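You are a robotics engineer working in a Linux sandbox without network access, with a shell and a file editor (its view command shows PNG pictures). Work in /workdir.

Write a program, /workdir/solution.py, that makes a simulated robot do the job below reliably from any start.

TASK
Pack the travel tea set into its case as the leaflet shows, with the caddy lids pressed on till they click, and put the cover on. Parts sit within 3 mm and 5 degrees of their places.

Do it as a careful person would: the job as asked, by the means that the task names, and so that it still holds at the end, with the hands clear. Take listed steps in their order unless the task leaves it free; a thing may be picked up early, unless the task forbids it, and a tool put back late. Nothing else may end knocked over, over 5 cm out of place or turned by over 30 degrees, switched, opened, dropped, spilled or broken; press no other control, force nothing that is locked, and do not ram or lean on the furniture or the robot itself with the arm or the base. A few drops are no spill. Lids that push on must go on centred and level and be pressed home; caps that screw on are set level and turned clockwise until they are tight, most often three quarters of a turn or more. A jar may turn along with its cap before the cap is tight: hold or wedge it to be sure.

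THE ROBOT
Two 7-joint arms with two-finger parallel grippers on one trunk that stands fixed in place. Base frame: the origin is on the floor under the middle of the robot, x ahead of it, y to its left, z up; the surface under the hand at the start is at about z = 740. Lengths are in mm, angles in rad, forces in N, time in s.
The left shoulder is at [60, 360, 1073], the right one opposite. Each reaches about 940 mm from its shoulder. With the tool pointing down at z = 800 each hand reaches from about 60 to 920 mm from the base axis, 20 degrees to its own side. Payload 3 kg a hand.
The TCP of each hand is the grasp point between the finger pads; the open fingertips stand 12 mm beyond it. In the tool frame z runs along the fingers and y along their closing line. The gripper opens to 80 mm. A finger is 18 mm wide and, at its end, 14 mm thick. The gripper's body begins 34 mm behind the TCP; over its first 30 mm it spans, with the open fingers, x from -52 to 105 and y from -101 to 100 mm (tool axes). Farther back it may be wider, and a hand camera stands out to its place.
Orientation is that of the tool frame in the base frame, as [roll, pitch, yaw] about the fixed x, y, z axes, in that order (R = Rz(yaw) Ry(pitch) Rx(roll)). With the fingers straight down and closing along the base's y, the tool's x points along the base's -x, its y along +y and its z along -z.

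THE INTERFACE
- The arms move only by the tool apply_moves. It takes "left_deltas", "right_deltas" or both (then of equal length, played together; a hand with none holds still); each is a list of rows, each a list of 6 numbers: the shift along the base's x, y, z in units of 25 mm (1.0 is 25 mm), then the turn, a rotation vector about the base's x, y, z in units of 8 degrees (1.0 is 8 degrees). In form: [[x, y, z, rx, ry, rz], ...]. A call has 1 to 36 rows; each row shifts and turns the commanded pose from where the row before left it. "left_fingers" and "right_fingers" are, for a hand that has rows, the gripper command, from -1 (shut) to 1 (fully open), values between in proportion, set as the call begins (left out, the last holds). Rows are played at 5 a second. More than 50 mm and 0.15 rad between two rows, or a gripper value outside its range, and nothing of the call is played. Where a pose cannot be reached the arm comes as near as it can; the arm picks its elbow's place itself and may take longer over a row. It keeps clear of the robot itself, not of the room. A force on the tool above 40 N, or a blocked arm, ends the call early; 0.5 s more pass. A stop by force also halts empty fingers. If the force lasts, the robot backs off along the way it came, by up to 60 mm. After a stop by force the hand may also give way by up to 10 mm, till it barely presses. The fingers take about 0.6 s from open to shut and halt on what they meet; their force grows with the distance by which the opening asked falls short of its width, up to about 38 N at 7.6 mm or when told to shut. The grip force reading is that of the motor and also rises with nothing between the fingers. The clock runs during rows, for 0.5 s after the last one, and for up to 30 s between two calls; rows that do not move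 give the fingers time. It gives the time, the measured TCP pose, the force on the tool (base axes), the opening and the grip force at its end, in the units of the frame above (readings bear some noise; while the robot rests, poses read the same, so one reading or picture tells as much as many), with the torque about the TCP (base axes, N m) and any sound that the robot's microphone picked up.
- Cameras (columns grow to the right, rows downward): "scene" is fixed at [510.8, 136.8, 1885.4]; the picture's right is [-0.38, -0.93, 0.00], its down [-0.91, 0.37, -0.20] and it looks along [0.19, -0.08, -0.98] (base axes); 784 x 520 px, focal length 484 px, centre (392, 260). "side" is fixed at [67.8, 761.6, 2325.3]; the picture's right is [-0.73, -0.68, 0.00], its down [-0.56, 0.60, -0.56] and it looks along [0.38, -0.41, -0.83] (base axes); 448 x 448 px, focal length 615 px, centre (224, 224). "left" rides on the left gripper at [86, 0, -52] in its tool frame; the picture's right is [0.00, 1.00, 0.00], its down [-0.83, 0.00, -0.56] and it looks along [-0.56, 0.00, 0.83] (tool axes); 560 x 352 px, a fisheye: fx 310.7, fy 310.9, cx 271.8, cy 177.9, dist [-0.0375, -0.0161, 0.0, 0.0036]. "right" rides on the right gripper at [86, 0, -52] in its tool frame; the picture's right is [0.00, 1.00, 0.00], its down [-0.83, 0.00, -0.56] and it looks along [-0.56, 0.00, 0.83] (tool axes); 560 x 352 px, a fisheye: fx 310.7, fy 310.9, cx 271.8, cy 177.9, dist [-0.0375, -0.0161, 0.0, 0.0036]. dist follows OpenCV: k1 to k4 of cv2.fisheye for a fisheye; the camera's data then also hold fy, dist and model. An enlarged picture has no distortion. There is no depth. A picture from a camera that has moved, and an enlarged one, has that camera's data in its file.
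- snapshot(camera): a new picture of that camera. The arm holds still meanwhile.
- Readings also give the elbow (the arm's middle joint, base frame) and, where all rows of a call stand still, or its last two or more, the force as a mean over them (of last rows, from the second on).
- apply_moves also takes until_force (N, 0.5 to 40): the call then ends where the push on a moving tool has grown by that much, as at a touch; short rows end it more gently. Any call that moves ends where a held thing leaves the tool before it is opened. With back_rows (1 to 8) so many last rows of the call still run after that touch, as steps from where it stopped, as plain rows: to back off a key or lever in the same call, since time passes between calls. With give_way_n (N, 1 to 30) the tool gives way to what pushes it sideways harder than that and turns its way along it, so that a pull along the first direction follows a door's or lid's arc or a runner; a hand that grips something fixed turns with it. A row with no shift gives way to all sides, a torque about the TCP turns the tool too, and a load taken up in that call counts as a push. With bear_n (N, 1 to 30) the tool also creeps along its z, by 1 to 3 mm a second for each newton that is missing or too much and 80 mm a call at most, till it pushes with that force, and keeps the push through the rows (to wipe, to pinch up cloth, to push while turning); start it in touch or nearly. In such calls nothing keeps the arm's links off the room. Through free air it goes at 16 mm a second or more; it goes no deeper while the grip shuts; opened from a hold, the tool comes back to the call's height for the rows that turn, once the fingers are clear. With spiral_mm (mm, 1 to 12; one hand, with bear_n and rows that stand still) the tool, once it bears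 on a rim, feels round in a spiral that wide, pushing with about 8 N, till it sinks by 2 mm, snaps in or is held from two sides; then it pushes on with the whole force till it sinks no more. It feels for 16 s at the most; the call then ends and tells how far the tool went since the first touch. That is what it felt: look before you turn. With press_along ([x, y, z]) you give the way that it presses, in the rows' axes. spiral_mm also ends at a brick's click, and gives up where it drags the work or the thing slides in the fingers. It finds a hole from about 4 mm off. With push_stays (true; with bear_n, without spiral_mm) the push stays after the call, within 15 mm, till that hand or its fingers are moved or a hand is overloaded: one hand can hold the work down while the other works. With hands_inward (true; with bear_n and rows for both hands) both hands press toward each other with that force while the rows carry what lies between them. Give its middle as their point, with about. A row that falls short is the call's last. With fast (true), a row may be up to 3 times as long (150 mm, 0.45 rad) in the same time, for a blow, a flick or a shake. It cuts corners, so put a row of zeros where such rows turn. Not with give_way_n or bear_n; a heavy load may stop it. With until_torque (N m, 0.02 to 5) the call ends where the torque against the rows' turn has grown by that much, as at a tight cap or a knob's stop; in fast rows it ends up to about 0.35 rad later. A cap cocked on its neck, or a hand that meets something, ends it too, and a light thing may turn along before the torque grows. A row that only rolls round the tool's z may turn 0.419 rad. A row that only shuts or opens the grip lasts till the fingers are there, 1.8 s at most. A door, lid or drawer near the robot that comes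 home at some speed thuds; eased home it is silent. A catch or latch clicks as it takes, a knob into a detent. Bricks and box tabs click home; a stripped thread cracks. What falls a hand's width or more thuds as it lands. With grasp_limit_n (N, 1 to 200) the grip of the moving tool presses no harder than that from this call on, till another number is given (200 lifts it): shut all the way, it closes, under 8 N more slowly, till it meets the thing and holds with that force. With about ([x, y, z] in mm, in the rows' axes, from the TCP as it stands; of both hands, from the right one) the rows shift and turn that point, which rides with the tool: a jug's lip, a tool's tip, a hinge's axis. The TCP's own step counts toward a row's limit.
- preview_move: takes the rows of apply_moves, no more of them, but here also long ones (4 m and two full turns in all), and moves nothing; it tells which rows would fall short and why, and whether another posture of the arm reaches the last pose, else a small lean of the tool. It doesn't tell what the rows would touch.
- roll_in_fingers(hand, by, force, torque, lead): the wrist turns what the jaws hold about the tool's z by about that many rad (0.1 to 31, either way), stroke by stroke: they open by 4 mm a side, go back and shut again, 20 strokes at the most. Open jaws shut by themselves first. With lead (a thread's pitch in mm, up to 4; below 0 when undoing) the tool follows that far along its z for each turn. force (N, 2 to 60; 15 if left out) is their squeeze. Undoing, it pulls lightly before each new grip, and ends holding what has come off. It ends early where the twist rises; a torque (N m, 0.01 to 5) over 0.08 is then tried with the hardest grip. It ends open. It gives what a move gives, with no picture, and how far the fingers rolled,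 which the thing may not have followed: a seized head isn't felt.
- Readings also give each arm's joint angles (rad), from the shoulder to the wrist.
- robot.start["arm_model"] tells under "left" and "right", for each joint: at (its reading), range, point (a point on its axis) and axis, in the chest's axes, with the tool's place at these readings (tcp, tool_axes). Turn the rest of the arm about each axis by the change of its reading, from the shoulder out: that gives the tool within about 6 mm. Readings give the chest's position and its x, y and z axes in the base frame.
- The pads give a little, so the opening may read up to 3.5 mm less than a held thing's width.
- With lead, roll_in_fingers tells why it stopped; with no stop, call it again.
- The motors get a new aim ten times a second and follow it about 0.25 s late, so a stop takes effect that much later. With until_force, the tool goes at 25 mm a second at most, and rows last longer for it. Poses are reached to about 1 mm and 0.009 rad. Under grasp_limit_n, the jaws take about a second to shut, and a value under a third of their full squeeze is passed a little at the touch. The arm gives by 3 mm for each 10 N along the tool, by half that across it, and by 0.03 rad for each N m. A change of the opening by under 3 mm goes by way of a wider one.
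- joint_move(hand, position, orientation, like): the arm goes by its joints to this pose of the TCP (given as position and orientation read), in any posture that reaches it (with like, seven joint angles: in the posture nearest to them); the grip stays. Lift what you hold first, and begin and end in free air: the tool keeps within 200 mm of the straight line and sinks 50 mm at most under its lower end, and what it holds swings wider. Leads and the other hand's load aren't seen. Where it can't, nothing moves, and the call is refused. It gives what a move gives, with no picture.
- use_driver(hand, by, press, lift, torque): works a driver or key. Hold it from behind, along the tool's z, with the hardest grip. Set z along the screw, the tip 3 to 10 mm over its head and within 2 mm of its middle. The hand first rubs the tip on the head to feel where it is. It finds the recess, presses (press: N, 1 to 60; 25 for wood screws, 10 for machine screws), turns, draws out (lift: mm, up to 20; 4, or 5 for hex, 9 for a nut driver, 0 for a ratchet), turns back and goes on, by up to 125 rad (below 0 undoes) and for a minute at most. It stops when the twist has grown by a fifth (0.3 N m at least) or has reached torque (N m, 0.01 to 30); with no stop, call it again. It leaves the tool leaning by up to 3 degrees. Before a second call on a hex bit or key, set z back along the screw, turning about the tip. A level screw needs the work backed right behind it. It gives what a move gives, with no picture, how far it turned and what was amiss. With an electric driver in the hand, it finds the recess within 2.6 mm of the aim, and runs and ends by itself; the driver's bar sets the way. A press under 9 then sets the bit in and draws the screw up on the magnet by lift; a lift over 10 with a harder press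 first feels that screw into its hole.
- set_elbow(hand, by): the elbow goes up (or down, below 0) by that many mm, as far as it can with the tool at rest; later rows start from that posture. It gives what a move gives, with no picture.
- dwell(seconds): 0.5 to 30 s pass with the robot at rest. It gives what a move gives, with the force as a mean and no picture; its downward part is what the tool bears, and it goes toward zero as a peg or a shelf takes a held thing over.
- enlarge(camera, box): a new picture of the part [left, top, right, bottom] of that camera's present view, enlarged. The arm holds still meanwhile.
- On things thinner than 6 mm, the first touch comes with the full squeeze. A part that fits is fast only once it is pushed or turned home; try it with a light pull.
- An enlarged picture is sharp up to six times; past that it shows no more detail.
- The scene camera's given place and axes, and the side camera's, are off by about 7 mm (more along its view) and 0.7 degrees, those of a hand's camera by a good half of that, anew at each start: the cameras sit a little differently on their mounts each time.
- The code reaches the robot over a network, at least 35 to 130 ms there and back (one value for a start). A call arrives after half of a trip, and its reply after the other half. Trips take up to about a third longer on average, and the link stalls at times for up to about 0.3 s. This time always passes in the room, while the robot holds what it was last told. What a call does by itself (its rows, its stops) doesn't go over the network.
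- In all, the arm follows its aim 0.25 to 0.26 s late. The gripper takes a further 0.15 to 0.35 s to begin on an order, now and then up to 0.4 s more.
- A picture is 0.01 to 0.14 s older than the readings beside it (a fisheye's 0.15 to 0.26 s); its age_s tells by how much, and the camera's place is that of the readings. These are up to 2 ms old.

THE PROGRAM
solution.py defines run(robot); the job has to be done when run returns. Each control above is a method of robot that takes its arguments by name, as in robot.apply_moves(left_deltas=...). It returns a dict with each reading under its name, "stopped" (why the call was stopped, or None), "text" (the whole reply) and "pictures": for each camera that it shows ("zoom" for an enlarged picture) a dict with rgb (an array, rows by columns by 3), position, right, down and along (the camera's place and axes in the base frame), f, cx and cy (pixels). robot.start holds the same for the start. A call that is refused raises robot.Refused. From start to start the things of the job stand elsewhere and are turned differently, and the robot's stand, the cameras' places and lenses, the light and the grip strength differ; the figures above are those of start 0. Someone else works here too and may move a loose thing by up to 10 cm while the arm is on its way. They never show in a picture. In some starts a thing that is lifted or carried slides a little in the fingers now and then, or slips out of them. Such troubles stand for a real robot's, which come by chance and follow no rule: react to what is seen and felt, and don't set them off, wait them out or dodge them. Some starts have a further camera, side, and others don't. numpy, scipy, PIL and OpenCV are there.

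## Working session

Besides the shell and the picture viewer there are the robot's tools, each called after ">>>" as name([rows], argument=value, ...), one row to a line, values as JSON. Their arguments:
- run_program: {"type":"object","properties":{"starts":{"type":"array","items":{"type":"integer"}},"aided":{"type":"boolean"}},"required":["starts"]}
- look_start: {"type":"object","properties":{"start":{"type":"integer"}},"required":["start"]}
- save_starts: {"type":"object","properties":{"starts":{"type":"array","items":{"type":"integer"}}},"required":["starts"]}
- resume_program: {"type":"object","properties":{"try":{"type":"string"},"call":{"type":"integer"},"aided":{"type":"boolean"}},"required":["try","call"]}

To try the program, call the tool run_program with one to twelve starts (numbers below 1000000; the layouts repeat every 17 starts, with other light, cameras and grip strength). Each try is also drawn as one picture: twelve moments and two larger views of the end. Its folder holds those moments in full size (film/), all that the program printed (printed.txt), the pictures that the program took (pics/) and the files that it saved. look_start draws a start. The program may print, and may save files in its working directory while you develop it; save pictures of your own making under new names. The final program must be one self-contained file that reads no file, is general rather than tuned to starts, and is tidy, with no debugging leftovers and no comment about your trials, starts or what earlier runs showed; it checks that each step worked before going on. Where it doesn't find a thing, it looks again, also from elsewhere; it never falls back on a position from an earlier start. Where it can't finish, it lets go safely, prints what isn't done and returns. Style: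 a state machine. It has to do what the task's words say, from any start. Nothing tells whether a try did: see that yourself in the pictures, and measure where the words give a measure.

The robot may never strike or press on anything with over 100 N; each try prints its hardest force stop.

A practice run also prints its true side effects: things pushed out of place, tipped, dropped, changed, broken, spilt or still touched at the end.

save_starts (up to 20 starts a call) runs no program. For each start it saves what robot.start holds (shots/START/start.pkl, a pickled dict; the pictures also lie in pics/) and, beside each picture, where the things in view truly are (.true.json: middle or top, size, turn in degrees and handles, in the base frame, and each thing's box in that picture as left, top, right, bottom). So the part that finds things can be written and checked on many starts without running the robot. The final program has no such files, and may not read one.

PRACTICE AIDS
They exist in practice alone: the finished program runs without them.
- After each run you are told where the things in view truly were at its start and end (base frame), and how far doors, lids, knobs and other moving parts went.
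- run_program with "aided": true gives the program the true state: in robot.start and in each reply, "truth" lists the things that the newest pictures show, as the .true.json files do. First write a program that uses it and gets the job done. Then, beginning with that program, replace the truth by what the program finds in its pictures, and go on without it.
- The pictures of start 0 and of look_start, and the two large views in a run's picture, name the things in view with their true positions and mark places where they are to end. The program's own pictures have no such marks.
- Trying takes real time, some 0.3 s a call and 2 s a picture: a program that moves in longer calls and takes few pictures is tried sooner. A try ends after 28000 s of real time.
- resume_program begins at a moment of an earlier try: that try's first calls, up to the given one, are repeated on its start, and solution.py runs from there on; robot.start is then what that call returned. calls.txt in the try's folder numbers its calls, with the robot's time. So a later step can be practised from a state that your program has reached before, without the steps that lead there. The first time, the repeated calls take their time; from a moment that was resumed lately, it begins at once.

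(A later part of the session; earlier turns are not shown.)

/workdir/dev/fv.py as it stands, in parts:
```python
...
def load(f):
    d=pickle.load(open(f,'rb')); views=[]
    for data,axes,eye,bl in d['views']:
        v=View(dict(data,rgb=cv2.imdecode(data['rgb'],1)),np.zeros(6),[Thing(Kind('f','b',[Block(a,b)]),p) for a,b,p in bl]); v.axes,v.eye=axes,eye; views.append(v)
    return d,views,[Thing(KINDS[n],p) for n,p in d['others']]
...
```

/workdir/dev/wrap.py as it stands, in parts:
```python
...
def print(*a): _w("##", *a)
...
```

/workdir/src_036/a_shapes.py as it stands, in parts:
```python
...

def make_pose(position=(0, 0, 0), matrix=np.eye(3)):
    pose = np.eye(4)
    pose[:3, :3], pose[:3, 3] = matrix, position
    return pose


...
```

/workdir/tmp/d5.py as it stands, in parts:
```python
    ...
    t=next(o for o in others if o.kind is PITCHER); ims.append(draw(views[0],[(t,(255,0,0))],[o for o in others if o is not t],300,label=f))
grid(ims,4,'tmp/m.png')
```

>>> run_program(starts=[193,194,195,196,197,198,199,200,201,202,203,204])

```text
start 193: the program ran to its end; ended at 682 s after 372 calls; force stops 0; side effects: none; picture: runs/037_start193/film.png
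truly, at the start (base frame, mm): tea case middle [752.0, -69.0, 758.0], turned -95.0 degrees; small teapot middle [911.0, -231.0, 765.0], turned -95.0 degrees; tall infuser middle [920.0, -341.0, 761.0], turned -87.0 degrees; small teapot lid middle [827.0, -272.0, 753.0], turned -82.0 degrees; tea pitcher middle [815.0, -349.0, 769.0], turned -93.0 degrees; shallow strainer middle [872.0, -440.0, 753.0], turned -80.0 degrees; tasting cup middle [699.0, 165.0, 756.0], turned -87.0 degrees; tasting cup middle [647.0, 246.0, 756.0], turned -98.0 degrees; tasting cup middle [682.0, 332.0, 756.0], turned -74.0 degrees; tasting cup middle [780.0, 134.0, 756.0], turned -89.0 degrees; tasting cup middle [763.0, 243.0, 756.0], turned -87.0 degrees; tasting cup middle [767.0, 361.0, 756.0], turned -87.0 degrees; red tea caddy middle [753.0, -277.0, 769.0], turned -87.0 degrees; blue tea caddy middle [724.0, -368.0, 769.0], turned -102.0 degrees; tea scoop middle [663.0, -473.0, 749.0], turned 33.0 degrees; case cover middle [925.0, 250.0, 799.0], turned -90.0 degrees
truly, at the end (base frame, mm): tea case middle [705.0, -45.0, 758.0], turned -94.0 degrees; small teapot middle [759.0, 20.0, 783.0], turned -93.0 degrees; tall infuser middle [759.0, 20.0, 795.0], turned -34.0 degrees; small teapot lid middle [760.0, 20.0, 824.0], turned -63.0 degrees; tea pitcher middle [753.0, -82.0, 787.0], turned -94.0 degrees; shallow strainer middle [753.0, -81.0, 811.0], turned -49.0 degrees; tasting cup middle [655.0, 57.0, 774.0], turned -99.0 degrees; tasting cup middle [650.0, -10.0, 774.0], turned -116.0 degrees; tasting cup middle [655.0, 58.0, 783.0], turned -101.0 degrees; tasting cup middle [646.0, -75.0, 783.0], turned -78.0 degrees; tasting cup middle [646.0, -74.0, 774.0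], turned 171.0 degrees; tasting cup middle [651.0, -9.0, 783.0], turned -121.0 degrees; red tea caddy middle [747.0, -151.0, 787.0], turned -74.0 degrees; blue tea caddy middle [648.0, -143.0, 787.0], turned -83.0 degrees; tea scoop middle [702.0, -14.0, 778.0], turned 86.0 degrees; case cover middle [704.0, -45.0, 825.0], turned -94.0 degrees
The tea set is packed and the cover is on.

start 194: the program ran to its end; ended at 975 s after 479 calls; force stops 0; side effects: none; picture: runs/037_start194/film.png
truly, at the start (base frame, mm): tea case middle [774.0, -58.0, 758.0], turned -98.0 degrees; small teapot middle [922.0, -302.0, 765.0], turned -82.0 degrees; tall infuser middle [941.0, -447.0, 761.0], turned -124.0 degrees; small teapot lid middle [837.0, -279.0, 753.0], turned -95.0 degrees; tea pitcher middle [813.0, -371.0, 769.0], turned -107.0 degrees; shallow strainer middle [833.0, -469.0, 753.0], turned -112.0 degrees; tasting cup middle [661.0, 155.0, 756.0], turned -81.0 degrees; tasting cup middle [667.0, 241.0, 756.0], turned -78.0 degrees; tasting cup middle [634.0, 348.0, 756.0], turned -74.0 degrees; tasting cup middle [744.0, 161.0, 756.0], turned -100.0 degrees; tasting cup middle [771.0, 242.0, 756.0], turned -87.0 degrees; tasting cup middle [756.0, 354.0, 756.0], turned -82.0 degrees; red tea caddy middle [622.0, -191.0, 769.0], turned -85.0 degrees; blue tea caddy middle [758.0, -297.0, 769.0], turned -79.0 degrees; tea scoop middle [678.0, -452.0, 749.0], turned 9.0 degrees; case cover middle [918.0, 271.0, 799.0], turned -90.0 degrees
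truly, at the end (base frame, mm): tea case middle [774.0, -58.0, 758.0], turned -98.0 degrees; small teapot middle [833.0, 1.0, 783.0], turned -99.0 degrees; tall infuser middle [915.0, -426.0, 762.0], turned -178.0 degrees; small teapot lid middle [837.0, -279.0, 753.0], turned -95.0 degrees; tea pitcher middle [818.0, -100.0, 787.0], turned -98.0 degrees; shallow strainer middle [818.0, -99.0, 811.0], turned -81.0 degrees; tasting cup middle [730.0, 46.0, 774.0], turned -83.0 degrees; tasting cup middle [714.0, -85.0, 774.0], turned -117.0 degrees; tasting cup middle [723.0, -20.0, 783.0], turned -104.0 degrees; tasting cup middle [724.0, -19.0, 774.0], turned -77.0 degrees; tasting cup middle [714.0, -86.0, 783.0], turned -131.0 degrees; tasting cup middle [731.0, 45.0, 783.0], turned -105.0 degrees; red tea caddy middle [810.0, -166.0, 787.0], turned -85.0 degrees; blue tea caddy middle [710.0, -154.0, 787.0], turned -64.0 degrees; tea scoop middle [772.0, -29.0, 778.0], turned 82.0 degrees; case cover middle [918.0, 271.0, 799.0], turned -90.0 degrees
carry: the right arm stopped in row 8 (right hand): the held thing left the tool; the commanded pose is now the measured one
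approach: the infuser is not where it was
approach: the infuser is not where it was
approach: the infuser is not where it was
approach: the infuser is not where it was
approach: the infuser is not where it was
approach: the infuser is not where it was
Not done: infuser, teapot lid, cover

start 195: the program ran to its end; ended at 635 s after 324 calls; force stops 0; side effects: none; picture: runs/037_start195/film.png
truly, at the start (base frame, mm): tea case middle [715.0, -61.0, 758.0], turned -86.0 degrees; small teapot middle [929.0, -281.0, 765.0], turned -74.0 degrees; tall infuser middle [939.0, -466.0, 761.0], turned -116.0 degrees; small teapot lid middle [813.0, -254.0, 753.0], turned -90.0 degrees; tea pitcher middle [817.0, -346.0, 769.0], turned -75.0 degrees; shallow strainer middle [838.0, -444.0, 753.0], turned -106.0 degrees; tasting cup middle [647.0, 145.0, 756.0], turned -89.0 degrees; tasting cup middle [675.0, 244.0, 756.0], turned -78.0 degrees; tasting cup middle [630.0, 350.0, 756.0], turned -100.0 degrees; tasting cup middle [731.0, 156.0, 756.0], turned -79.0 degrees; tasting cup middle [752.0, 242.0, 756.0], turned -90.0 degrees; tasting cup middle [733.0, 335.0, 756.0], turned -106.0 degrees; red tea caddy middle [739.0, -282.0, 769.0], turned -98.0 degrees; blue tea caddy middle [744.0, -387.0, 769.0], turned -89.0 degrees; tea scoop middle [681.0, -474.0, 749.0], turned 38.0 degrees; case cover middle [912.0, 257.0, 799.0], turned -89.0 degrees
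truly, at the end (base frame, mm): tea case middle [715.0, -61.0, 758.0], turned -86.0 degrees; small teapot middle [759.0, 9.0, 783.0], turned -86.0 degrees; tall infuser middle [759.0, 8.0, 795.0], turned -142.0 degrees; small teapot lid middle [759.0, 9.0, 824.0], turned -71.0 degrees; tea pitcher middle [767.0, -91.0, 787.0], turned -85.0 degrees; shallow strainer middle [767.0, -92.0, 811.0], turned -80.0 degrees; tasting cup middle [657.0, -32.0, 774.0], turned -99.0 degrees; tasting cup middle [661.0, -99.0, 774.0], turned -127.0 degrees; tasting cup middle [657.0, -33.0, 783.0], turned -134.0 degrees; tasting cup middle [652.0, 32.0, 774.0], turned -90.0 degrees; tasting cup middle [661.0, -99.0, 783.0], turned -138.0 degrees; tasting cup middle [653.0, 32.0, 783.0], turned -132.0 degrees; red tea caddy middle [772.0, -162.0, 787.0], turned -86.0 degrees; blue tea caddy middle [672.0, -168.0, 787.0], turned -70.0 degrees; tea scoop middle [708.0, -32.0, 778.0], turned 94.0 degrees; case cover middle [714.0, -62.0, 825.0], turned -86.0 degrees
The tea set is packed and the cover is on.

start 196: the program ran to its end; ended at 682 s after 373 calls; force stops 0; side effects: none; picture: runs/037_start196/film.png
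truly, at the start (base frame, mm): tea case middle [751.0, -62.0, 758.0], turned -84.0 degrees; small teapot middle [923.0, -284.0, 765.0], turned -101.0 degrees; tall infuser middle [920.0, -443.0, 761.0], turned -74.0 degrees; small teapot lid middle [825.0, -260.0, 753.0], turned -76.0 degrees; tea pitcher middle [814.0, -380.0, 769.0], turned -104.0 degrees; shallow strainer middle [809.0, -501.0, 753.0], turned -78.0 degrees; tasting cup middle [671.0, 146.0, 756.0], turned -75.0 degrees; tasting cup middle [645.0, 231.0, 756.0], turned -73.0 degrees; tasting cup middle [696.0, 330.0, 756.0], turned -76.0 degrees; tasting cup middle [765.0, 162.0, 756.0], turned -93.0 degrees; tasting cup middle [727.0, 246.0, 756.0], turned -88.0 degrees; tasting cup middle [778.0, 373.0, 756.0], turned -99.0 degrees; red tea caddy middle [748.0, -275.0, 769.0], turned -89.0 degrees; blue tea caddy middle [723.0, -363.0, 769.0], turned -83.0 degrees; tea scoop middle [670.0, -459.0, 749.0], turned -20.0 degrees; case cover middle [925.0, 250.0, 799.0], turned -90.0 degrees
truly, at the end (base frame, mm): tea case middle [751.0, -62.0, 758.0], turned -84.0 degrees; small teapot middle [794.0, 9.0, 783.0], turned -84.0 degrees; tall infuser middle [794.0, 9.0, 795.0], turned -39.0 degrees; small teapot lid middle [794.0, 9.0, 824.0], turned -63.0 degrees; tea pitcher middle [804.0, -90.0, 787.0], turned -82.0 degrees; shallow strainer middle [804.0, -91.0, 811.0], turned -49.0 degrees; tasting cup middle [686.0, 30.0, 774.0], turned -85.0 degrees; tasting cup middle [699.0, -102.0, 774.0], turned -98.0 degrees; tasting cup middle [692.0, -36.0, 783.0], turned -108.0 degrees; tasting cup middle [692.0, -37.0, 774.0], turned -117.0 degrees; tasting cup middle [686.0, 30.0, 783.0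], turned -104.0 degrees; tasting cup middle [700.0, -103.0, 783.0], turned -138.0 degrees; red tea caddy middle [812.0, -159.0, 787.0], turned -82.0 degrees; blue tea caddy middle [711.0, -170.0, 787.0], turned -70.0 degrees; tea scoop middle [743.0, -33.0, 778.0], turned 96.0 degrees; case cover middle [750.0, -62.0, 825.0], turned -84.0 degrees
The tea set is packed and the cover is on.

start 197: the program ran to its end; ended at 759 s after 386 calls; force stops 0; side effects: none; picture: runs/037_start197/film.png
truly, at the start (base frame, mm): tea case middle [783.0, -74.0, 758.0], turned -91.0 degrees; small teapot middle [922.0, -313.0, 765.0], turned -70.0 degrees; tall infuser middle [901.0, -438.0, 761.0], turned -86.0 degrees; small teapot lid middle [825.0, -260.0, 753.0], turned -90.0 degrees; tea pitcher middle [813.0, -342.0, 769.0], turned -61.0 degrees; shallow strainer middle [815.0, -473.0, 753.0], turned -105.0 degrees; tasting cup middle [624.0, 105.0, 756.0], turned -90.0 degrees; tasting cup middle [659.0, 204.0, 756.0], turned -120.0 degrees; tasting cup middle [683.0, 336.0, 756.0], turned -63.0 degrees; tasting cup middle [742.0, 152.0, 756.0], turned -85.0 degrees; tasting cup middle [761.0, 245.0, 756.0], turned -105.0 degrees; tasting cup middle [767.0, 358.0, 756.0], turned -78.0 degrees; red tea caddy middle [635.0, -205.0, 769.0], turned -94.0 degrees; blue tea caddy middle [718.0, -269.0, 769.0], turned -112.0 degrees; tea scoop middle [680.0, -475.0, 749.0], turned 26.0 degrees; case cover middle [913.0, 241.0, 799.0], turned -91.0 degrees
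truly, at the end (base frame, mm): tea case middle [783.0, -74.0, 758.0], turned -91.0 degrees; small teapot middle [835.0, -9.0, 783.0], turned -92.0 degrees; tall infuser middle [835.0, -9.0, 795.0], turned -62.0 degrees; small teapot lid middle [836.0, -9.0, 824.0], turned -121.0 degrees; tea pitcher middle [832.0, -109.0, 787.0], turned -91.0 degrees; shallow strainer middle [832.0, -109.0, 811.0], turned -77.0 degrees; tasting cup middle [729.0, 26.0, 774.0], turned -92.0 degrees; tasting cup middle [727.0, -107.0, 774.0], turned -129.0 degrees; tasting cup middle [730.0, 24.0, 783.0], turned -86.0 degrees; tasting cup middle [727.0, -41.0, 774.0], turned -94.0 degrees; tasting cup middle [727.0, -108.0, 783.0], turned -144.0 degrees; tasting cup middle [727.0, -42.0, 783.0], turned -109.0 degrees; red tea caddy middle [830.0, -179.0, 787.0], turned -95.0 degrees; blue tea caddy middle [731.0, -176.0, 787.0], turned -104.0 degrees; tea scoop middle [778.0, -44.0, 778.0], turned 88.0 degrees; case cover middle [782.0, -74.0, 825.0], turned -92.0 degrees
carry: the left arm stopped in row 8 (left hand): the held thing left the tool; the commanded pose is now the measured one
The tea set is packed and the cover is on.

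start 198: the program ran to its end; ended at 784 s after 429 calls; force stops 0; side effects: none; picture: runs/037_start198/film.png
truly, at the start (base frame, mm): tea case middle [763.0, -64.0, 758.0], turned -91.0 degrees; small teapot middle [948.0, -275.0, 765.0], turned -103.0 degrees; tall infuser middle [924.0, -434.0, 761.0], turned -83.0 degrees; small teapot lid middle [850.0, -279.0, 753.0], turned -113.0 degrees; tea pitcher middle [808.0, -368.0, 769.0], turned -115.0 degrees; shallow strainer middle [773.0, -506.0, 753.0], turned -79.0 degrees; tasting cup middle [669.0, 132.0, 756.0], turned -82.0 degrees; tasting cup middle [662.0, 224.0, 756.0], turned -110.0 degrees; tasting cup middle [662.0, 374.0, 756.0], turned -94.0 degrees; tasting cup middle [772.0, 148.0, 756.0], turned -105.0 degrees; tasting cup middle [766.0, 245.0, 756.0], turned -93.0 degrees; tasting cup middle [766.0, 375.0, 756.0], turned -77.0 degrees; red tea caddy middle [730.0, -269.0, 769.0], turned -98.0 degrees; blue tea caddy middle [725.0, -366.0, 769.0], turned -95.0 degrees; tea scoop middle [662.0, -476.0, 749.0], turned 27.0 degrees; case cover middle [925.0, 250.0, 799.0], turned -90.0 degrees
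truly, at the end (base frame, mm): tea case middle [790.0, -80.0, 758.0], turned -90.0 degrees; small teapot middle [841.0, -13.0, 783.0], turned -93.0 degrees; tall infuser middle [841.0, -13.0, 795.0], turned -58.0 degrees; small teapot lid middle [842.0, -13.0, 824.0], turned -114.0 degrees; tea pitcher middle [840.0, -116.0, 787.0], turned -90.0 degrees; shallow strainer middle [839.0, -116.0, 811.0], turned -48.0 degrees; tasting cup middle [734.0, 18.0, 774.0], turned -90.0 degrees; tasting cup middle [734.0, -47.0, 774.0], turned -126.0 degrees; tasting cup middle [733.0, -114.0, 783.0], turned -102.0 degrees; tasting cup middle [734.0, -114.0, 774.0], turned -121.0 degrees; tasting cup middle [735.0, -48.0, 783.0], turned -123.0 degrees; tasting cup middle [734.0, 16.0, 783.0], turned -107.0 degrees; red tea caddy middle [840.0, -183.0, 787.0], turned -91.0 degrees; blue tea caddy middle [739.0, -183.0, 787.0], turned -81.0 degrees; tea scoop middle [786.0, -51.0, 778.0], turned 90.0 degrees; case cover middle [789.0, -81.0, 825.0], turned -90.0 degrees
calibrate: the cork is not where it was seen
The tea set is packed and the cover is on.

start 199: the program ran to its end; ended at 658 s after 340 calls; force stops 0; side effects: none; picture: runs/037_start199/film.png
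truly, at the start (base frame, mm): tea case middle [759.0, -60.0, 758.0], turned -94.0 degrees; small teapot middle [941.0, -304.0, 765.0], turned -63.0 degrees; tall infuser middle [907.0, -450.0, 761.0], turned -80.0 degrees; small teapot lid middle [837.0, -249.0, 753.0], turned -94.0 degrees; tea pitcher middle [829.0, -346.0, 769.0], turned -115.0 degrees; shallow strainer middle [808.0, -464.0, 753.0], turned -75.0 degrees; tasting cup middle [652.0, 153.0, 756.0], turned -83.0 degrees; tasting cup middle [682.0, 260.0, 756.0], turned -92.0 degrees; tasting cup middle [649.0, 369.0, 756.0], turned -62.0 degrees; tasting cup middle [775.0, 165.0, 756.0], turned -107.0 degrees; tasting cup middle [774.0, 260.0, 756.0], turned -98.0 degrees; tasting cup middle [755.0, 339.0, 756.0], turned -101.0 degrees; red tea caddy middle [752.0, -251.0, 769.0], turned -87.0 degrees; blue tea caddy middle [721.0, -319.0, 769.0], turned -66.0 degrees; tea scoop middle [703.0, -453.0, 749.0], turned -1.0 degrees; case cover middle [925.0, 250.0, 799.0], turned -90.0 degrees
truly, at the end (base frame, mm): tea case middle [757.0, -61.0, 758.0], turned -94.0 degrees; small teapot middle [810.0, 2.0, 783.0], turned -94.0 degrees; tall infuser middle [811.0, 1.0, 795.0], turned -47.0 degrees; small teapot lid middle [811.0, 2.0, 824.0], turned -112.0 degrees; tea pitcher middle [805.0, -99.0, 787.0], turned -94.0 degrees; shallow strainer middle [804.0, -100.0, 811.0], turned -48.0 degrees; tasting cup middle [707.0, 40.0, 774.0], turned -86.0 degrees; tasting cup middle [702.0, -26.0, 774.0], turned -110.0 degrees; tasting cup middle [703.0, -26.0, 783.0], turned -95.0 degrees; tasting cup middle [698.0, -91.0, 783.0], turned -141.0 degrees; tasting cup middle [699.0, -90.0, 774.0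], turned 161.0 degrees; tasting cup middle [707.0, 41.0, 783.0], turned -127.0 degrees; red tea caddy middle [800.0, -167.0, 787.0], turned -84.0 degrees; blue tea caddy middle [699.0, -161.0, 787.0], turned -54.0 degrees; tea scoop middle [754.0, -32.0, 778.0], turned 86.0 degrees; case cover middle [756.0, -61.0, 825.0], turned -94.0 degrees
The tea set is packed and the cover is on.

start 200: the program ran to its end; ended at 798 s after 420 calls; force stops 0; side effects: none; picture: runs/037_start200/film.png
truly, at the start (base frame, mm): tea case middle [723.0, -63.0, 758.0], turned -82.0 degrees; small teapot middle [911.0, -251.0, 765.0], turned -83.0 degrees; tall infuser middle [936.0, -429.0, 761.0], turned -123.0 degrees; small teapot lid middle [827.0, -266.0, 753.0], turned -99.0 degrees; tea pitcher middle [802.0, -359.0, 769.0], turned -74.0 degrees; shallow strainer middle [809.0, -470.0, 753.0], turned -90.0 degrees; tasting cup middle [682.0, 165.0, 756.0], turned -64.0 degrees; tasting cup middle [661.0, 249.0, 756.0], turned -101.0 degrees; tasting cup middle [694.0, 370.0, 756.0], turned -73.0 degrees; tasting cup middle [763.0, 166.0, 756.0], turned -89.0 degrees; tasting cup middle [758.0, 248.0, 756.0], turned -95.0 degrees; tasting cup middle [785.0, 359.0, 756.0], turned -96.0 degrees; red tea caddy middle [744.0, -258.0, 769.0], turned -96.0 degrees; blue tea caddy middle [725.0, -352.0, 769.0], turned -98.0 degrees; tea scoop middle [709.0, -472.0, 749.0], turned 20.0 degrees; case cover middle [925.0, 250.0, 799.0], turned -90.0 degrees
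truly, at the end (base frame, mm): tea case middle [723.0, -64.0, 758.0], turned -82.0 degrees; small teapot middle [764.0, 9.0, 783.0], turned -82.0 degrees; tall infuser middle [763.0, 8.0, 795.0], turned 176.0 degrees; small teapot lid middle [763.0, 7.0, 824.0], turned -83.0 degrees; tea pitcher middle [775.0, -90.0, 787.0], turned -82.0 degrees; shallow strainer middle [775.0, -90.0, 811.0], turned -59.0 degrees; tasting cup middle [653.0, 25.0, 774.0], turned -80.0 degrees; tasting cup middle [663.0, -39.0, 774.0], turned -138.0 degrees; tasting cup middle [654.0, 26.0, 783.0], turned -103.0 degrees; tasting cup middle [662.0, -39.0, 783.0], turned -118.0 degrees; tasting cup middle [672.0, -105.0, 774.0], turned -176.0 degrees; tasting cup middle [672.0, -106.0, 783.0], turned -133.0 degrees; red tea caddy middle [785.0, -158.0, 787.0], turned -89.0 degrees; blue tea caddy middle [686.0, -172.0, 787.0], turned -76.0 degrees; tea scoop middle [713.0, -36.0, 778.0], turned 98.0 degrees; case cover middle [722.0, -63.0, 825.0], turned -82.0 degrees
carry: the right arm stopped in row 13 (right hand): the held thing left the tool; the commanded pose is now the measured one
The tea set is packed and the cover is on.

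start 201: the program ran to its end; ended at 887 s after 469 calls; force stops 0; side effects: none; picture: runs/037_start201/film.png
truly, at the start (base frame, mm): tea case middle [727.0, -53.0, 758.0], turned -87.0 degrees; small teapot middle [944.0, -284.0, 765.0], turned -100.0 degrees; tall infuser middle [903.0, -480.0, 761.0], turned -113.0 degrees; small teapot lid middle [852.0, -243.0, 753.0], turned -78.0 degrees; tea pitcher middle [819.0, -337.0, 769.0], turned -90.0 degrees; shallow strainer middle [805.0, -435.0, 753.0], turned -97.0 degrees; tasting cup middle [668.0, 159.0, 756.0], turned -60.0 degrees; tasting cup middle [658.0, 248.0, 756.0], turned -63.0 degrees; tasting cup middle [661.0, 356.0, 756.0], turned -69.0 degrees; tasting cup middle [750.0, 170.0, 756.0], turned -82.0 degrees; tasting cup middle [773.0, 247.0, 756.0], turned -92.0 degrees; tasting cup middle [764.0, 347.0, 756.0], turned -107.0 degrees; red tea caddy middle [752.0, -240.0, 769.0], turned -79.0 degrees; blue tea caddy middle [750.0, -350.0, 769.0], turned -87.0 degrees; tea scoop middle [701.0, -488.0, 749.0], turned -23.0 degrees; case cover middle [925.0, 250.0, 799.0], turned -90.0 degrees
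truly, at the end (base frame, mm): tea case middle [727.0, -53.0, 758.0], turned -87.0 degrees; small teapot middle [775.0, 15.0, 783.0], turned -88.0 degrees; tall infuser middle [775.0, 15.0, 795.0], turned -94.0 degrees; small teapot lid middle [775.0, 15.0, 824.0], turned -53.0 degrees; tea pitcher middle [779.0, -84.0, 787.0], turned -87.0 degrees; shallow strainer middle [780.0, -85.0, 811.0], turned -72.0 degrees; tasting cup middle [666.0, 41.0, 774.0], turned -72.0 degrees; tasting cup middle [670.0, -24.0, 774.0], turned -83.0 degrees; tasting cup middle [666.0, 42.0, 783.0], turned -93.0 degrees; tasting cup middle [673.0, -89.0, 774.0], turned -162.0 degrees; tasting cup middle [672.0, -88.0, 783.0], turned -127.0 degrees; tasting cup middle [670.0, -25.0, 783.0], turned -142.0 degrees; red tea caddy middle [783.0, -155.0, 787.0], turned -76.0 degrees; blue tea caddy middle [681.0, -158.0, 787.0], turned -67.0 degrees; tea scoop middle [720.0, -24.0, 778.0], turned 93.0 degrees; case cover middle [727.0, -54.0, 825.0], turned -87.0 degrees
approach: the scoop is not where it was
carry: the right arm stopped in row 10 (right hand): the held thing left the tool; the commanded pose is now the measured one
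The tea set is packed and the cover is on.

start 202: the program ran to its end; ended at 867 s after 481 calls; force stops 0; side effects: none; picture: runs/037_start202/film.png
truly, at the start (base frame, mm): tea case middle [787.0, -63.0, 758.0], turned -93.0 degrees; small teapot middle [935.0, -316.0, 765.0], turned -72.0 degrees; tall infuser middle [902.0, -451.0, 761.0], turned -57.0 degrees; small teapot lid middle [830.0, -270.0, 753.0], turned -92.0 degrees; tea pitcher middle [826.0, -363.0, 769.0], turned -93.0 degrees; shallow strainer middle [820.0, -469.0, 753.0], turned -79.0 degrees; tasting cup middle [631.0, 36.0, 756.0], turned -87.0 degrees; tasting cup middle [645.0, 201.0, 756.0], turned -118.0 degrees; tasting cup middle [670.0, 294.0, 756.0], turned -99.0 degrees; tasting cup middle [740.0, 143.0, 756.0], turned -73.0 degrees; tasting cup middle [753.0, 234.0, 756.0], turned -70.0 degrees; tasting cup middle [745.0, 318.0, 756.0], turned -82.0 degrees; red tea caddy middle [729.0, -273.0, 769.0], turned -98.0 degrees; blue tea caddy middle [739.0, -355.0, 769.0], turned -99.0 degrees; tea scoop middle [687.0, -433.0, 749.0], turned 15.0 degrees; case cover middle [913.0, 241.0, 799.0], turned -89.0 degrees
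truly, at the end (base frame, mm): tea case middle [787.0, -65.0, 758.0], turned -94.0 degrees; small teapot middle [841.0, -2.0, 783.0], turned -94.0 degrees; tall infuser middle [841.0, -3.0, 795.0], turned -26.0 degrees; small teapot lid middle [841.0, -4.0, 824.0], turned -103.0 degrees; tea pitcher middle [833.0, -101.0, 787.0], turned -94.0 degrees; shallow strainer middle [834.0, -101.0, 811.0], turned -53.0 degrees; tasting cup middle [728.0, -94.0, 774.0], turned -88.0 degrees; tasting cup middle [733.0, -28.0, 774.0], turned -130.0 degrees; tasting cup middle [738.0, 37.0, 783.0], turned 21.0 degrees; tasting cup middle [738.0, 36.0, 774.0], turned -84.0 degrees; tasting cup middle [728.0, -94.0, 783.0], turned -104.0 degrees; tasting cup middle [733.0, -27.0, 783.0], turned -116.0 degrees; red tea caddy middle [828.0, -170.0, 787.0], turned -89.0 degrees; blue tea caddy middle [729.0, -163.0, 787.0], turned -80.0 degrees; tea scoop middle [783.0, -35.0, 778.0], turned 86.0 degrees; case cover middle [786.0, -64.0, 825.0], turned -94.0 degrees
carry: the left arm stopped in row 8 (left hand): the held thing left the tool; the commanded pose is now the measured one
carry: the left arm stopped in row 8 (left hand): the held thing left the tool; the commanded pose is now the measured one
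The tea set is packed and the cover is on.

start 203: the program ran to its end; ended at 695 s after 357 calls; force stops 0; side effects: none; picture: runs/037_start203/film.png
truly, at the start (base frame, mm): tea case middle [784.0, -54.0, 758.0], turned -94.0 degrees; small teapot middle [930.0, -287.0, 765.0], turned -66.0 degrees; tall infuser middle [917.0, -418.0, 761.0], turned -52.0 degrees; small teapot lid middle [813.0, -246.0, 753.0], turned -93.0 degrees; tea pitcher middle [812.0, -335.0, 769.0], turned -93.0 degrees; shallow strainer middle [830.0, -481.0, 753.0], turned -80.0 degrees; tasting cup middle [630.0, 118.0, 756.0], turned -88.0 degrees; tasting cup middle [674.0, 244.0, 756.0], turned -111.0 degrees; tasting cup middle [680.0, 331.0, 756.0], turned -89.0 degrees; tasting cup middle [703.0, 149.0, 756.0], turned -88.0 degrees; tasting cup middle [777.0, 172.0, 756.0], turned -95.0 degrees; tasting cup middle [762.0, 334.0, 756.0], turned -97.0 degrees; red tea caddy middle [732.0, -264.0, 769.0], turned -106.0 degrees; blue tea caddy middle [714.0, -338.0, 769.0], turned -90.0 degrees; tea scoop middle [686.0, -456.0, 749.0], turned -12.0 degrees; case cover middle [919.0, 260.0, 799.0], turned -90.0 degrees
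truly, at the end (base frame, mm): tea case middle [784.0, -54.0, 758.0], turned -94.0 degrees; small teapot middle [837.0, 9.0, 783.0], turned -93.0 degrees; tall infuser middle [838.0, 8.0, 795.0], turned -28.0 degrees; small teapot lid middle [839.0, 8.0, 824.0], turned -112.0 degrees; tea pitcher middle [831.0, -92.0, 787.0], turned -95.0 degrees; shallow strainer middle [831.0, -92.0, 811.0], turned -54.0 degrees; tasting cup middle [730.0, -19.0, 774.0], turned -60.0 degrees; tasting cup middle [725.0, -85.0, 774.0], turned -137.0 degrees; tasting cup middle [730.0, -18.0, 783.0], turned -115.0 degrees; tasting cup middle [736.0, 47.0, 774.0], turned -91.0 degrees; tasting cup middle [727.0, -84.0, 783.0], turned -137.0 degrees; tasting cup middle [735.0, 47.0, 783.0], turned -125.0 degrees; red tea caddy middle [827.0, -161.0, 787.0], turned -102.0 degrees; blue tea caddy middle [726.0, -153.0, 787.0], turned -71.0 degrees; tea scoop middle [780.0, -25.0, 778.0], turned -94.0 degrees; case cover middle [783.0, -55.0, 825.0], turned -94.0 degrees
approach: the cup is not where it was
The tea set is packed and the cover is on.

start 204: the program ran to its end; ended at 704 s after 354 calls; force stops 0; side effects: none; picture: runs/037_start204/film.png
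truly, at the start (base frame, mm): tea case middle [787.0, -55.0, 758.0], turned -91.0 degrees; small teapot middle [946.0, -303.0, 765.0], turned -47.0 degrees; tall infuser middle [937.0, -440.0, 761.0], turned -89.0 degrees; small teapot lid middle [812.0, -280.0, 753.0], turned -81.0 degrees; tea pitcher middle [818.0, -369.0, 769.0], turned -96.0 degrees; shallow strainer middle [794.0, -505.0, 753.0], turned -85.0 degrees; tasting cup middle [675.0, 156.0, 756.0], turned -106.0 degrees; tasting cup middle [667.0, 232.0, 756.0], turned -91.0 degrees; tasting cup middle [637.0, 335.0, 756.0], turned -119.0 degrees; tasting cup middle [771.0, 141.0, 756.0], turned -77.0 degrees; tasting cup middle [748.0, 249.0, 756.0], turned -73.0 degrees; tasting cup middle [757.0, 343.0, 756.0], turned -92.0 degrees; red tea caddy middle [637.0, -174.0, 769.0], turned -100.0 degrees; blue tea caddy middle [736.0, -296.0, 769.0], turned -114.0 degrees; tea scoop middle [682.0, -457.0, 749.0], turned 1.0 degrees; case cover middle [925.0, 250.0, 799.0], turned -90.0 degrees
truly, at the end (base frame, mm): tea case middle [787.0, -55.0, 758.0], turned -91.0 degrees; small teapot middle [838.0, 11.0, 783.0], turned -91.0 degrees; tall infuser middle [838.0, 10.0, 795.0], turned -91.0 degrees; small teapot lid middle [838.0, 10.0, 824.0], turned -105.0 degrees; tea pitcher middle [836.0, -90.0, 787.0], turned -92.0 degrees; shallow strainer middle [836.0, -91.0, 811.0], turned -51.0 degrees; tasting cup middle [734.0, 45.0, 774.0], turned -114.0 degrees; tasting cup middle [731.0, -22.0, 774.0], turned -122.0 degrees; tasting cup middle [731.0, -22.0, 783.0], turned -142.0 degrees; tasting cup middle [730.0, -89.0, 783.0], turned -108.0 degrees; tasting cup middle [730.0, -88.0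, 774.0], turned -142.0 degrees; tasting cup middle [734.0, 44.0, 783.0], turned -115.0 degrees; red tea caddy middle [834.0, -160.0, 787.0], turned -101.0 degrees; blue tea caddy middle [734.0, -157.0, 787.0], turned -100.0 degrees; tea scoop middle [782.0, -26.0, 778.0], turned 90.0 degrees; case cover middle [786.0, -56.0, 825.0], turned -91.0 degrees
The tea set is packed and the cover is on.
```

View /workdir/runs/037_start194/film.png

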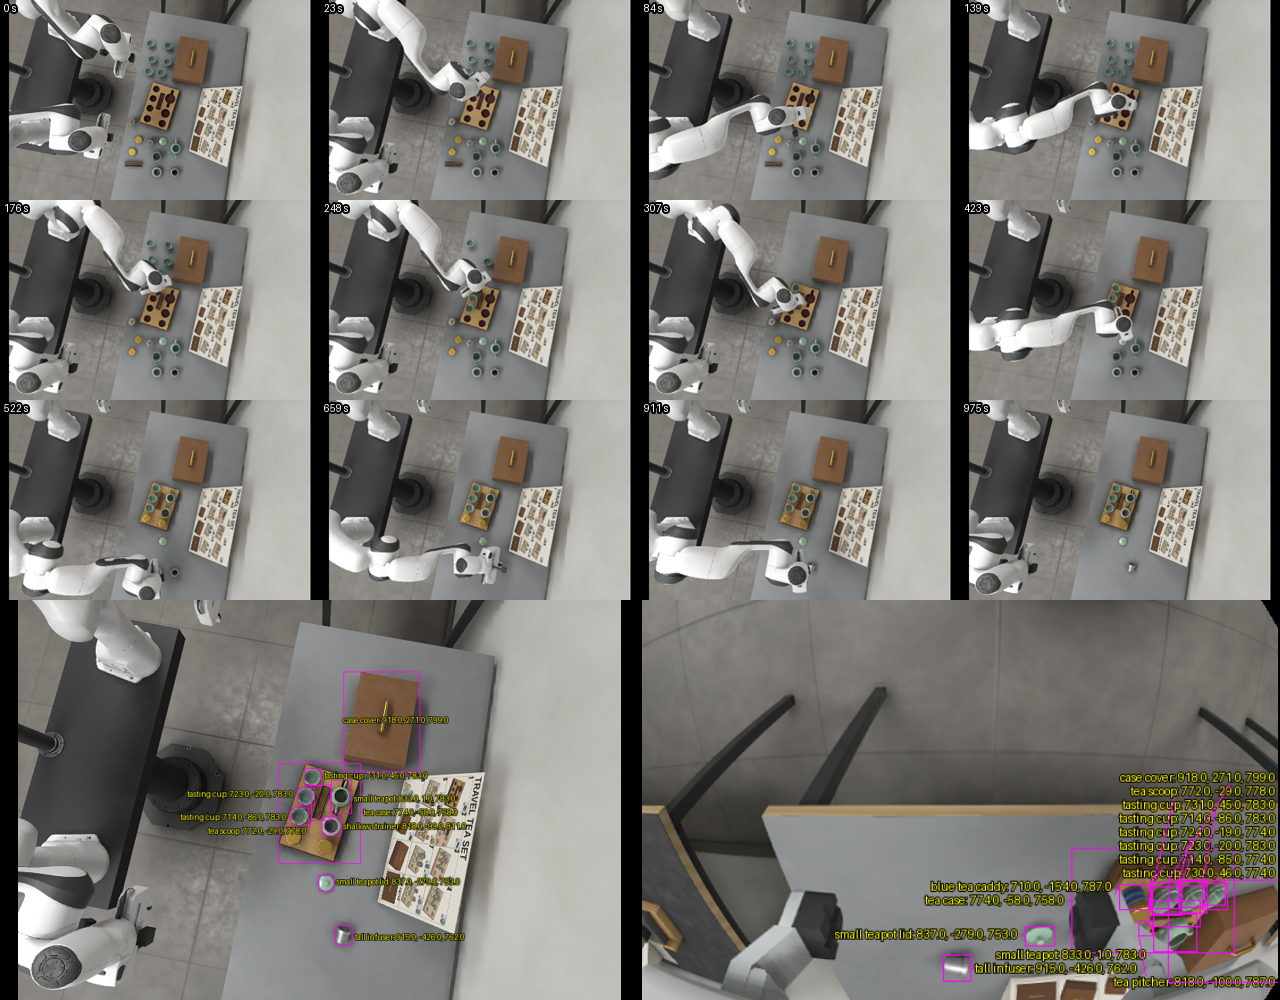

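```bash
cd /workdir; cat tmp/chk.py; head -c 900 tmp/t031.txt; echo; ls runs/037_start194/pics | tail -150 | grep png | tr '\n' ' '; grep -n "" runs/037_start194/calls.txt | sed -n 285,360p | cut -c1-130
```

```text
"""end truth, one start a line: start | case x y yaw | teapot x y yaw | infuser | lid | pitcher x y yaw | strainer | 6 cups | red | blue | scoop x y yaw | cover x y yaw"""
import sys, numpy as np
NAMES="teapot infuser lid pitcher strainer c c c c c c red blue scoop cover".split()
P=dict(teapot=[(-66,50)],infuser=[(-66,50)],lid=[(-66,50)],pitcher=[(34,50)],strainer=[(34,50)],c=[(-98,-56),(-32,-56),(34,-56)],red=[(103,50)],blue=[(103,-50)],scoop=[(-30,-5)],cover=[(0,0)])
for line in open(sys.argv[1]):
    f=[np.array(x.split(),float) for x in line.split("|")]; s=int(f[0][0]); case=f[1]; items=f[2:]
    # the case's turn is rounded: refine it within the rounding by the parts
    def errs(yaw):
        a=np.radians(yaw); R=np.array([[np.cos(a),-np.sin(a)],[np.sin(a),np.cos(a)]])
        return [min(((R.T@(it[:2]-case[:2])-p) for p in P[n]),key=np.linalg.norm) for n,it in zip(NAMES,items)]
    yaw=min(case[2]+np.linspace(-.5,.5,11),key=lambda y:sum((e**2).sum() for n,e in zip(NAMES,errs(y)) if n not in("teapot",)))
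    e=errs(yaw); d=[np.linalg.norm(x) for x in e]
    turn=[abs((it[2]-case[2]+90)%180-90) for it in items if len(it)>2]
    print(s," ".join(f"{n[:3]}{x:.1f}" for n,x in zip(NAMES,d)),"| worst %.1f mm, %d deg"%(max(d),max(turn)), "teapot",e[0].round(1))
    ALL=globals().setdefault("ALL",[]); ALL.append(e)
if len(sys.argv)>2:
    A=np.array(ALL)
    for i,n in enumerate(NAMES): print(n,A[:,i].mean(0).round(2),A[:,i].std(0).round(2))
145|751 -62 -84|794 10 -84|794 9|795 8|804 -91 -84|805 -92|686 30|698 -101|692 -37|693 -36|686 30|698 -103|812 -159|712 -170|742 -32 96|750 -63 -84
146|783 -74 -91|835 -9 -90|836 -9|836 -9|833 -110 -91|833 -110|730 25|726 -106|729 24|728 -42|727 -105|728 -42|830 -179|729 -176|778 -45 89|782 -75 -92
147|763 -64 -91|816 2 -92|816 1|817 0|813 -100 -93|812 -100|710 35|708 -31|709 34|706 -98|707 -98|708 -31|810 -170|711 -165|759 -34 88|763 -64 -91
148|757 -61 -94|812 2 -93|812 2|812 3|805 -98 -94|805 -98|708 42|703 -27|703 -27|699 -92|699 -90|708 40|801 -167|701 -159|754 -31 86|757 -61 -94
149|723 -63 -82|763 10 -82|763 11|763 10|777 -89 -82|778 -89|655 26|664 -40|654 27|664 -41|672 -105|673 -105|787 -157|689 -171|715 -33 98|722 -64 -82
150|727 -53 -87|775 16 -88|775 16|774 16|780 -84 -88|779 -84|667 41|669 -23|667 42|673 -89|673 -90|670 -24|782 -152|683 -157|722 -23 93|727 -54 -87
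151|786 -6
360_zoom.png 362_zoom.png 364_zoom.png 366_zoom.png 376_zoom.png 377_zoom.png 378_zoom.png 379_zoom.png 380_zoom.png 383_zoom.png 385_zoom.png 387_zoom.png 390_zoom.png 399_zoom.png 400_zoom.png 401_zoom.png 402_zoom.png 403_zoom.png 406_zoom.png 408_zoom.png 411_zoom.png 413_zoom.png 418_zoom.png 419_zoom.png 420_zoom.png 421_zoom.png 422_zoom.png 425_zoom.png 428_zoom.png 430_zoom.png 432_zoom.png 437_zoom.png 438_zoom.png 439_zoom.png 440_zoom.png 441_zoom.png 445_zoom.png 447_zoom.png 449_zoom.png 451_zoom.png 456_zoom.png 457_zoom.png 458_zoom.png 459_zoom.png 460_zoom.png 464_zoom.png 466_zoom.png 468_zoom.png 470_zoom.png 475_zoom.png 476_zoom.png 477_zoom.png 478_zoom.png 479_zoom.png 483_zoom.png 485_zoom.png 487_zoom.png 489_zoom.png 494_zoom.png 495_zoom.png 496_zoom.png 497_zoom.png 498_zoom.png 501_zoom.png 504_zoom.png 506_zoom.png 508_zoom.png 513_zoom.png 514_zoom.png 515_zoom.png 516_zoom.png 517_zoom.png 520_zoom.png 522_zoom.png 525_zoom.png 285:285 521.9 s enlarge
286:286 523.0 s apply_moves
287:287 524.0 s apply_moves
288:288 525.2 s apply_moves
289:289 526.2 s apply_moves
290:290 528.8 s apply_moves
291:291 534.0 s apply_moves
292:292 534.1 s enlarge
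293:293 536.4 s apply_moves
294:294 537.4 s apply_moves
295:295 538.8 s apply_moves
296:296 539.9 s apply_moves
297:297 540.8 s apply_moves
298:298 542.0 s apply_moves
299:299 543.8 s apply_moves
300:300 545.4 s apply_moves
301:301 545.5 s enlarge
302:302 553.6 s apply_moves
303:303 553.7 s enlarge
304:304 554.8 s apply_moves
305:305 555.8 s apply_moves
306:306 557.0 s apply_moves
307:307 558.0 s apply_moves
308:308 559.0 s apply_moves
309:309 561.7 s apply_moves
310:310 563.8 s apply_moves
311:311 565.4 s apply_moves
312:312 573.7 s apply_moves
313:313 575.9 s joint_move
314:314 576.0 s enlarge
315:315 576.1 s enlarge
316:316 576.2 s enlarge
317:317 576.3 s enlarge
318:318 576.4 s enlarge
319:319 579.8 s joint_move
320:320 583.0 s apply_moves
321:321 583.1 s enlarge
322:322 586.9 s apply_moves
323:323 587.0 s enlarge
324:324 591.1 s apply_moves
325:325 591.2 s enlarge
326:326 608.2 s apply_moves
327:327 608.2 s enlarge
328:328 609.3 s apply_moves
329:329 610.3 s apply_moves
330:330 611.5 s apply_moves
331:331 614.6 s apply_moves
332:332 616.6 s apply_moves
333:333 624.5 s apply_moves
334:334 625.9 s apply_moves
335:335 628.2 s joint_move
336:336 628.3 s enlarge
337:337 628.4 s enlarge
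338:338 628.5 s enlarge
339:339 628.6 s enlarge
340:340 628.7 s enlarge
341:341 632.1 s joint_move
342:342 635.1 s apply_moves
343:343 635.2 s enlarge
344:344 639.0 s apply_moves
345:345 639.1 s enlarge
346:346 642.9 s apply_moves
347:347 643.0 s enlarge
348:348 658.7 s apply_moves
349:349 658.8 s enlarge
350:350 659.9 s apply_moves
351:351 661.1 s apply_moves
352:352 662.1 s apply_moves
353:353 665.8 s apply_moves
354:354 667.8 s apply_moves
355:355 675.5 s apply_moves
356:356 676.9 s apply_moves
357:357 679.2 s joint_move
358:358 679.3 s enlarge
359:359 679.4 s enlarge
360:360 679.5 s enlarge
```

```bash
cd /workdir && python - <<'E'
import glob,json,cv2,numpy as np,os
fs=sorted(glob.glob('runs/037_start194/pics/*_zoom.png'))
j=json.load(open(fs[0][:-4]+'.json')); print(j)
ims=[]
for f in fs:
    n=int(os.path.basename(f)[:3]); j=json.load(open(f[:-4]+'.json'))
    if n>=330 and n<=452 and j['position'][2]<1500:
        im=cv2.imread(f); k=200/max(im.shape[:2]); o=cv2.warpAffine(im,np.array([[k,0,0],[0,k,0]]),(200,200),flags=cv2.INTER_AREA); cv2.putText(o,str(n),(3,14),0,.5,(0,255,255)); ims.append(o)
ims+=[ims[0]*0]*(-len(ims)%6)
cv2.imwrite('tmp/m.png',np.vstack([np.hstack(ims[i:i+6]) for i in range(0,len(ims),6)]))
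print([os.path.basename(f)[:3] for f in fs[:24]])
E
ls runs/037_start194/pics | head -12; sed -n 360,400p runs/037_start194/calls.txt | tr '\n' ';'
```

```text
{'position': [584.5, -73.9, 981.6], 'right': [-0.1876, 0.9822, -0.0005], 'down': [0.7269, 0.1392, 0.6724], 'along': [0.6606, 0.1258, -0.7402], 'f': 316.9, 'cx': 251.9, 'cy': 349.6, 'age_s': 0.227}
['010', '012', '015', '017', '020', '031', '033', '036', '039', '041', '045', '046', '047', '048', '049', '050', '051', '055', '066', '073', '079', '085', '092', '094']
000_left.json
000_left.png
000_right.json
000_right.png
000_scene.json
000_scene.png
000_side.json
000_side.png
006_scene.json
006_scene.png
010_zoom.json
010_zoom.png
360 679.5 s enlarge;361 679.6 s enlarge;362 679.7 s enlarge;363 682.9 s joint_move;364 685.9 s apply_moves;365 686.0 s enlarge;366 689.6 s apply_moves;367 689.6 s enlarge;368 693.4 s apply_moves;369 693.5 s enlarge;370 710.0 s apply_moves;371 710.0 s enlarge;372 711.6 s apply_moves;373 719.6 s apply_moves;374 720.4 s apply_moves;375 722.6 s joint_move;376 722.7 s enlarge;377 722.8 s enlarge;378 722.9 s enlarge;379 723.0 s enlarge;380 723.1 s enlarge;381 726.4 s joint_move;382 729.4 s apply_moves;383 729.5 s enlarge;384 733.1 s apply_moves;385 733.1 s enlarge;386 737.0 s apply_moves;387 737.0 s enlarge;388 753.9 s apply_moves;389 754.0 s enlarge;390 755.6 s apply_moves;391 763.4 s apply_moves;392 764.3 s apply_moves;393 766.6 s joint_move;394 766.7 s enlarge;395 766.8 s enlarge;396 766.9 s enlarge;397 767.0 s enlarge;398 767.1 s enlarge;399 770.5 s joint_move;400 773.5 s apply_moves;
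```

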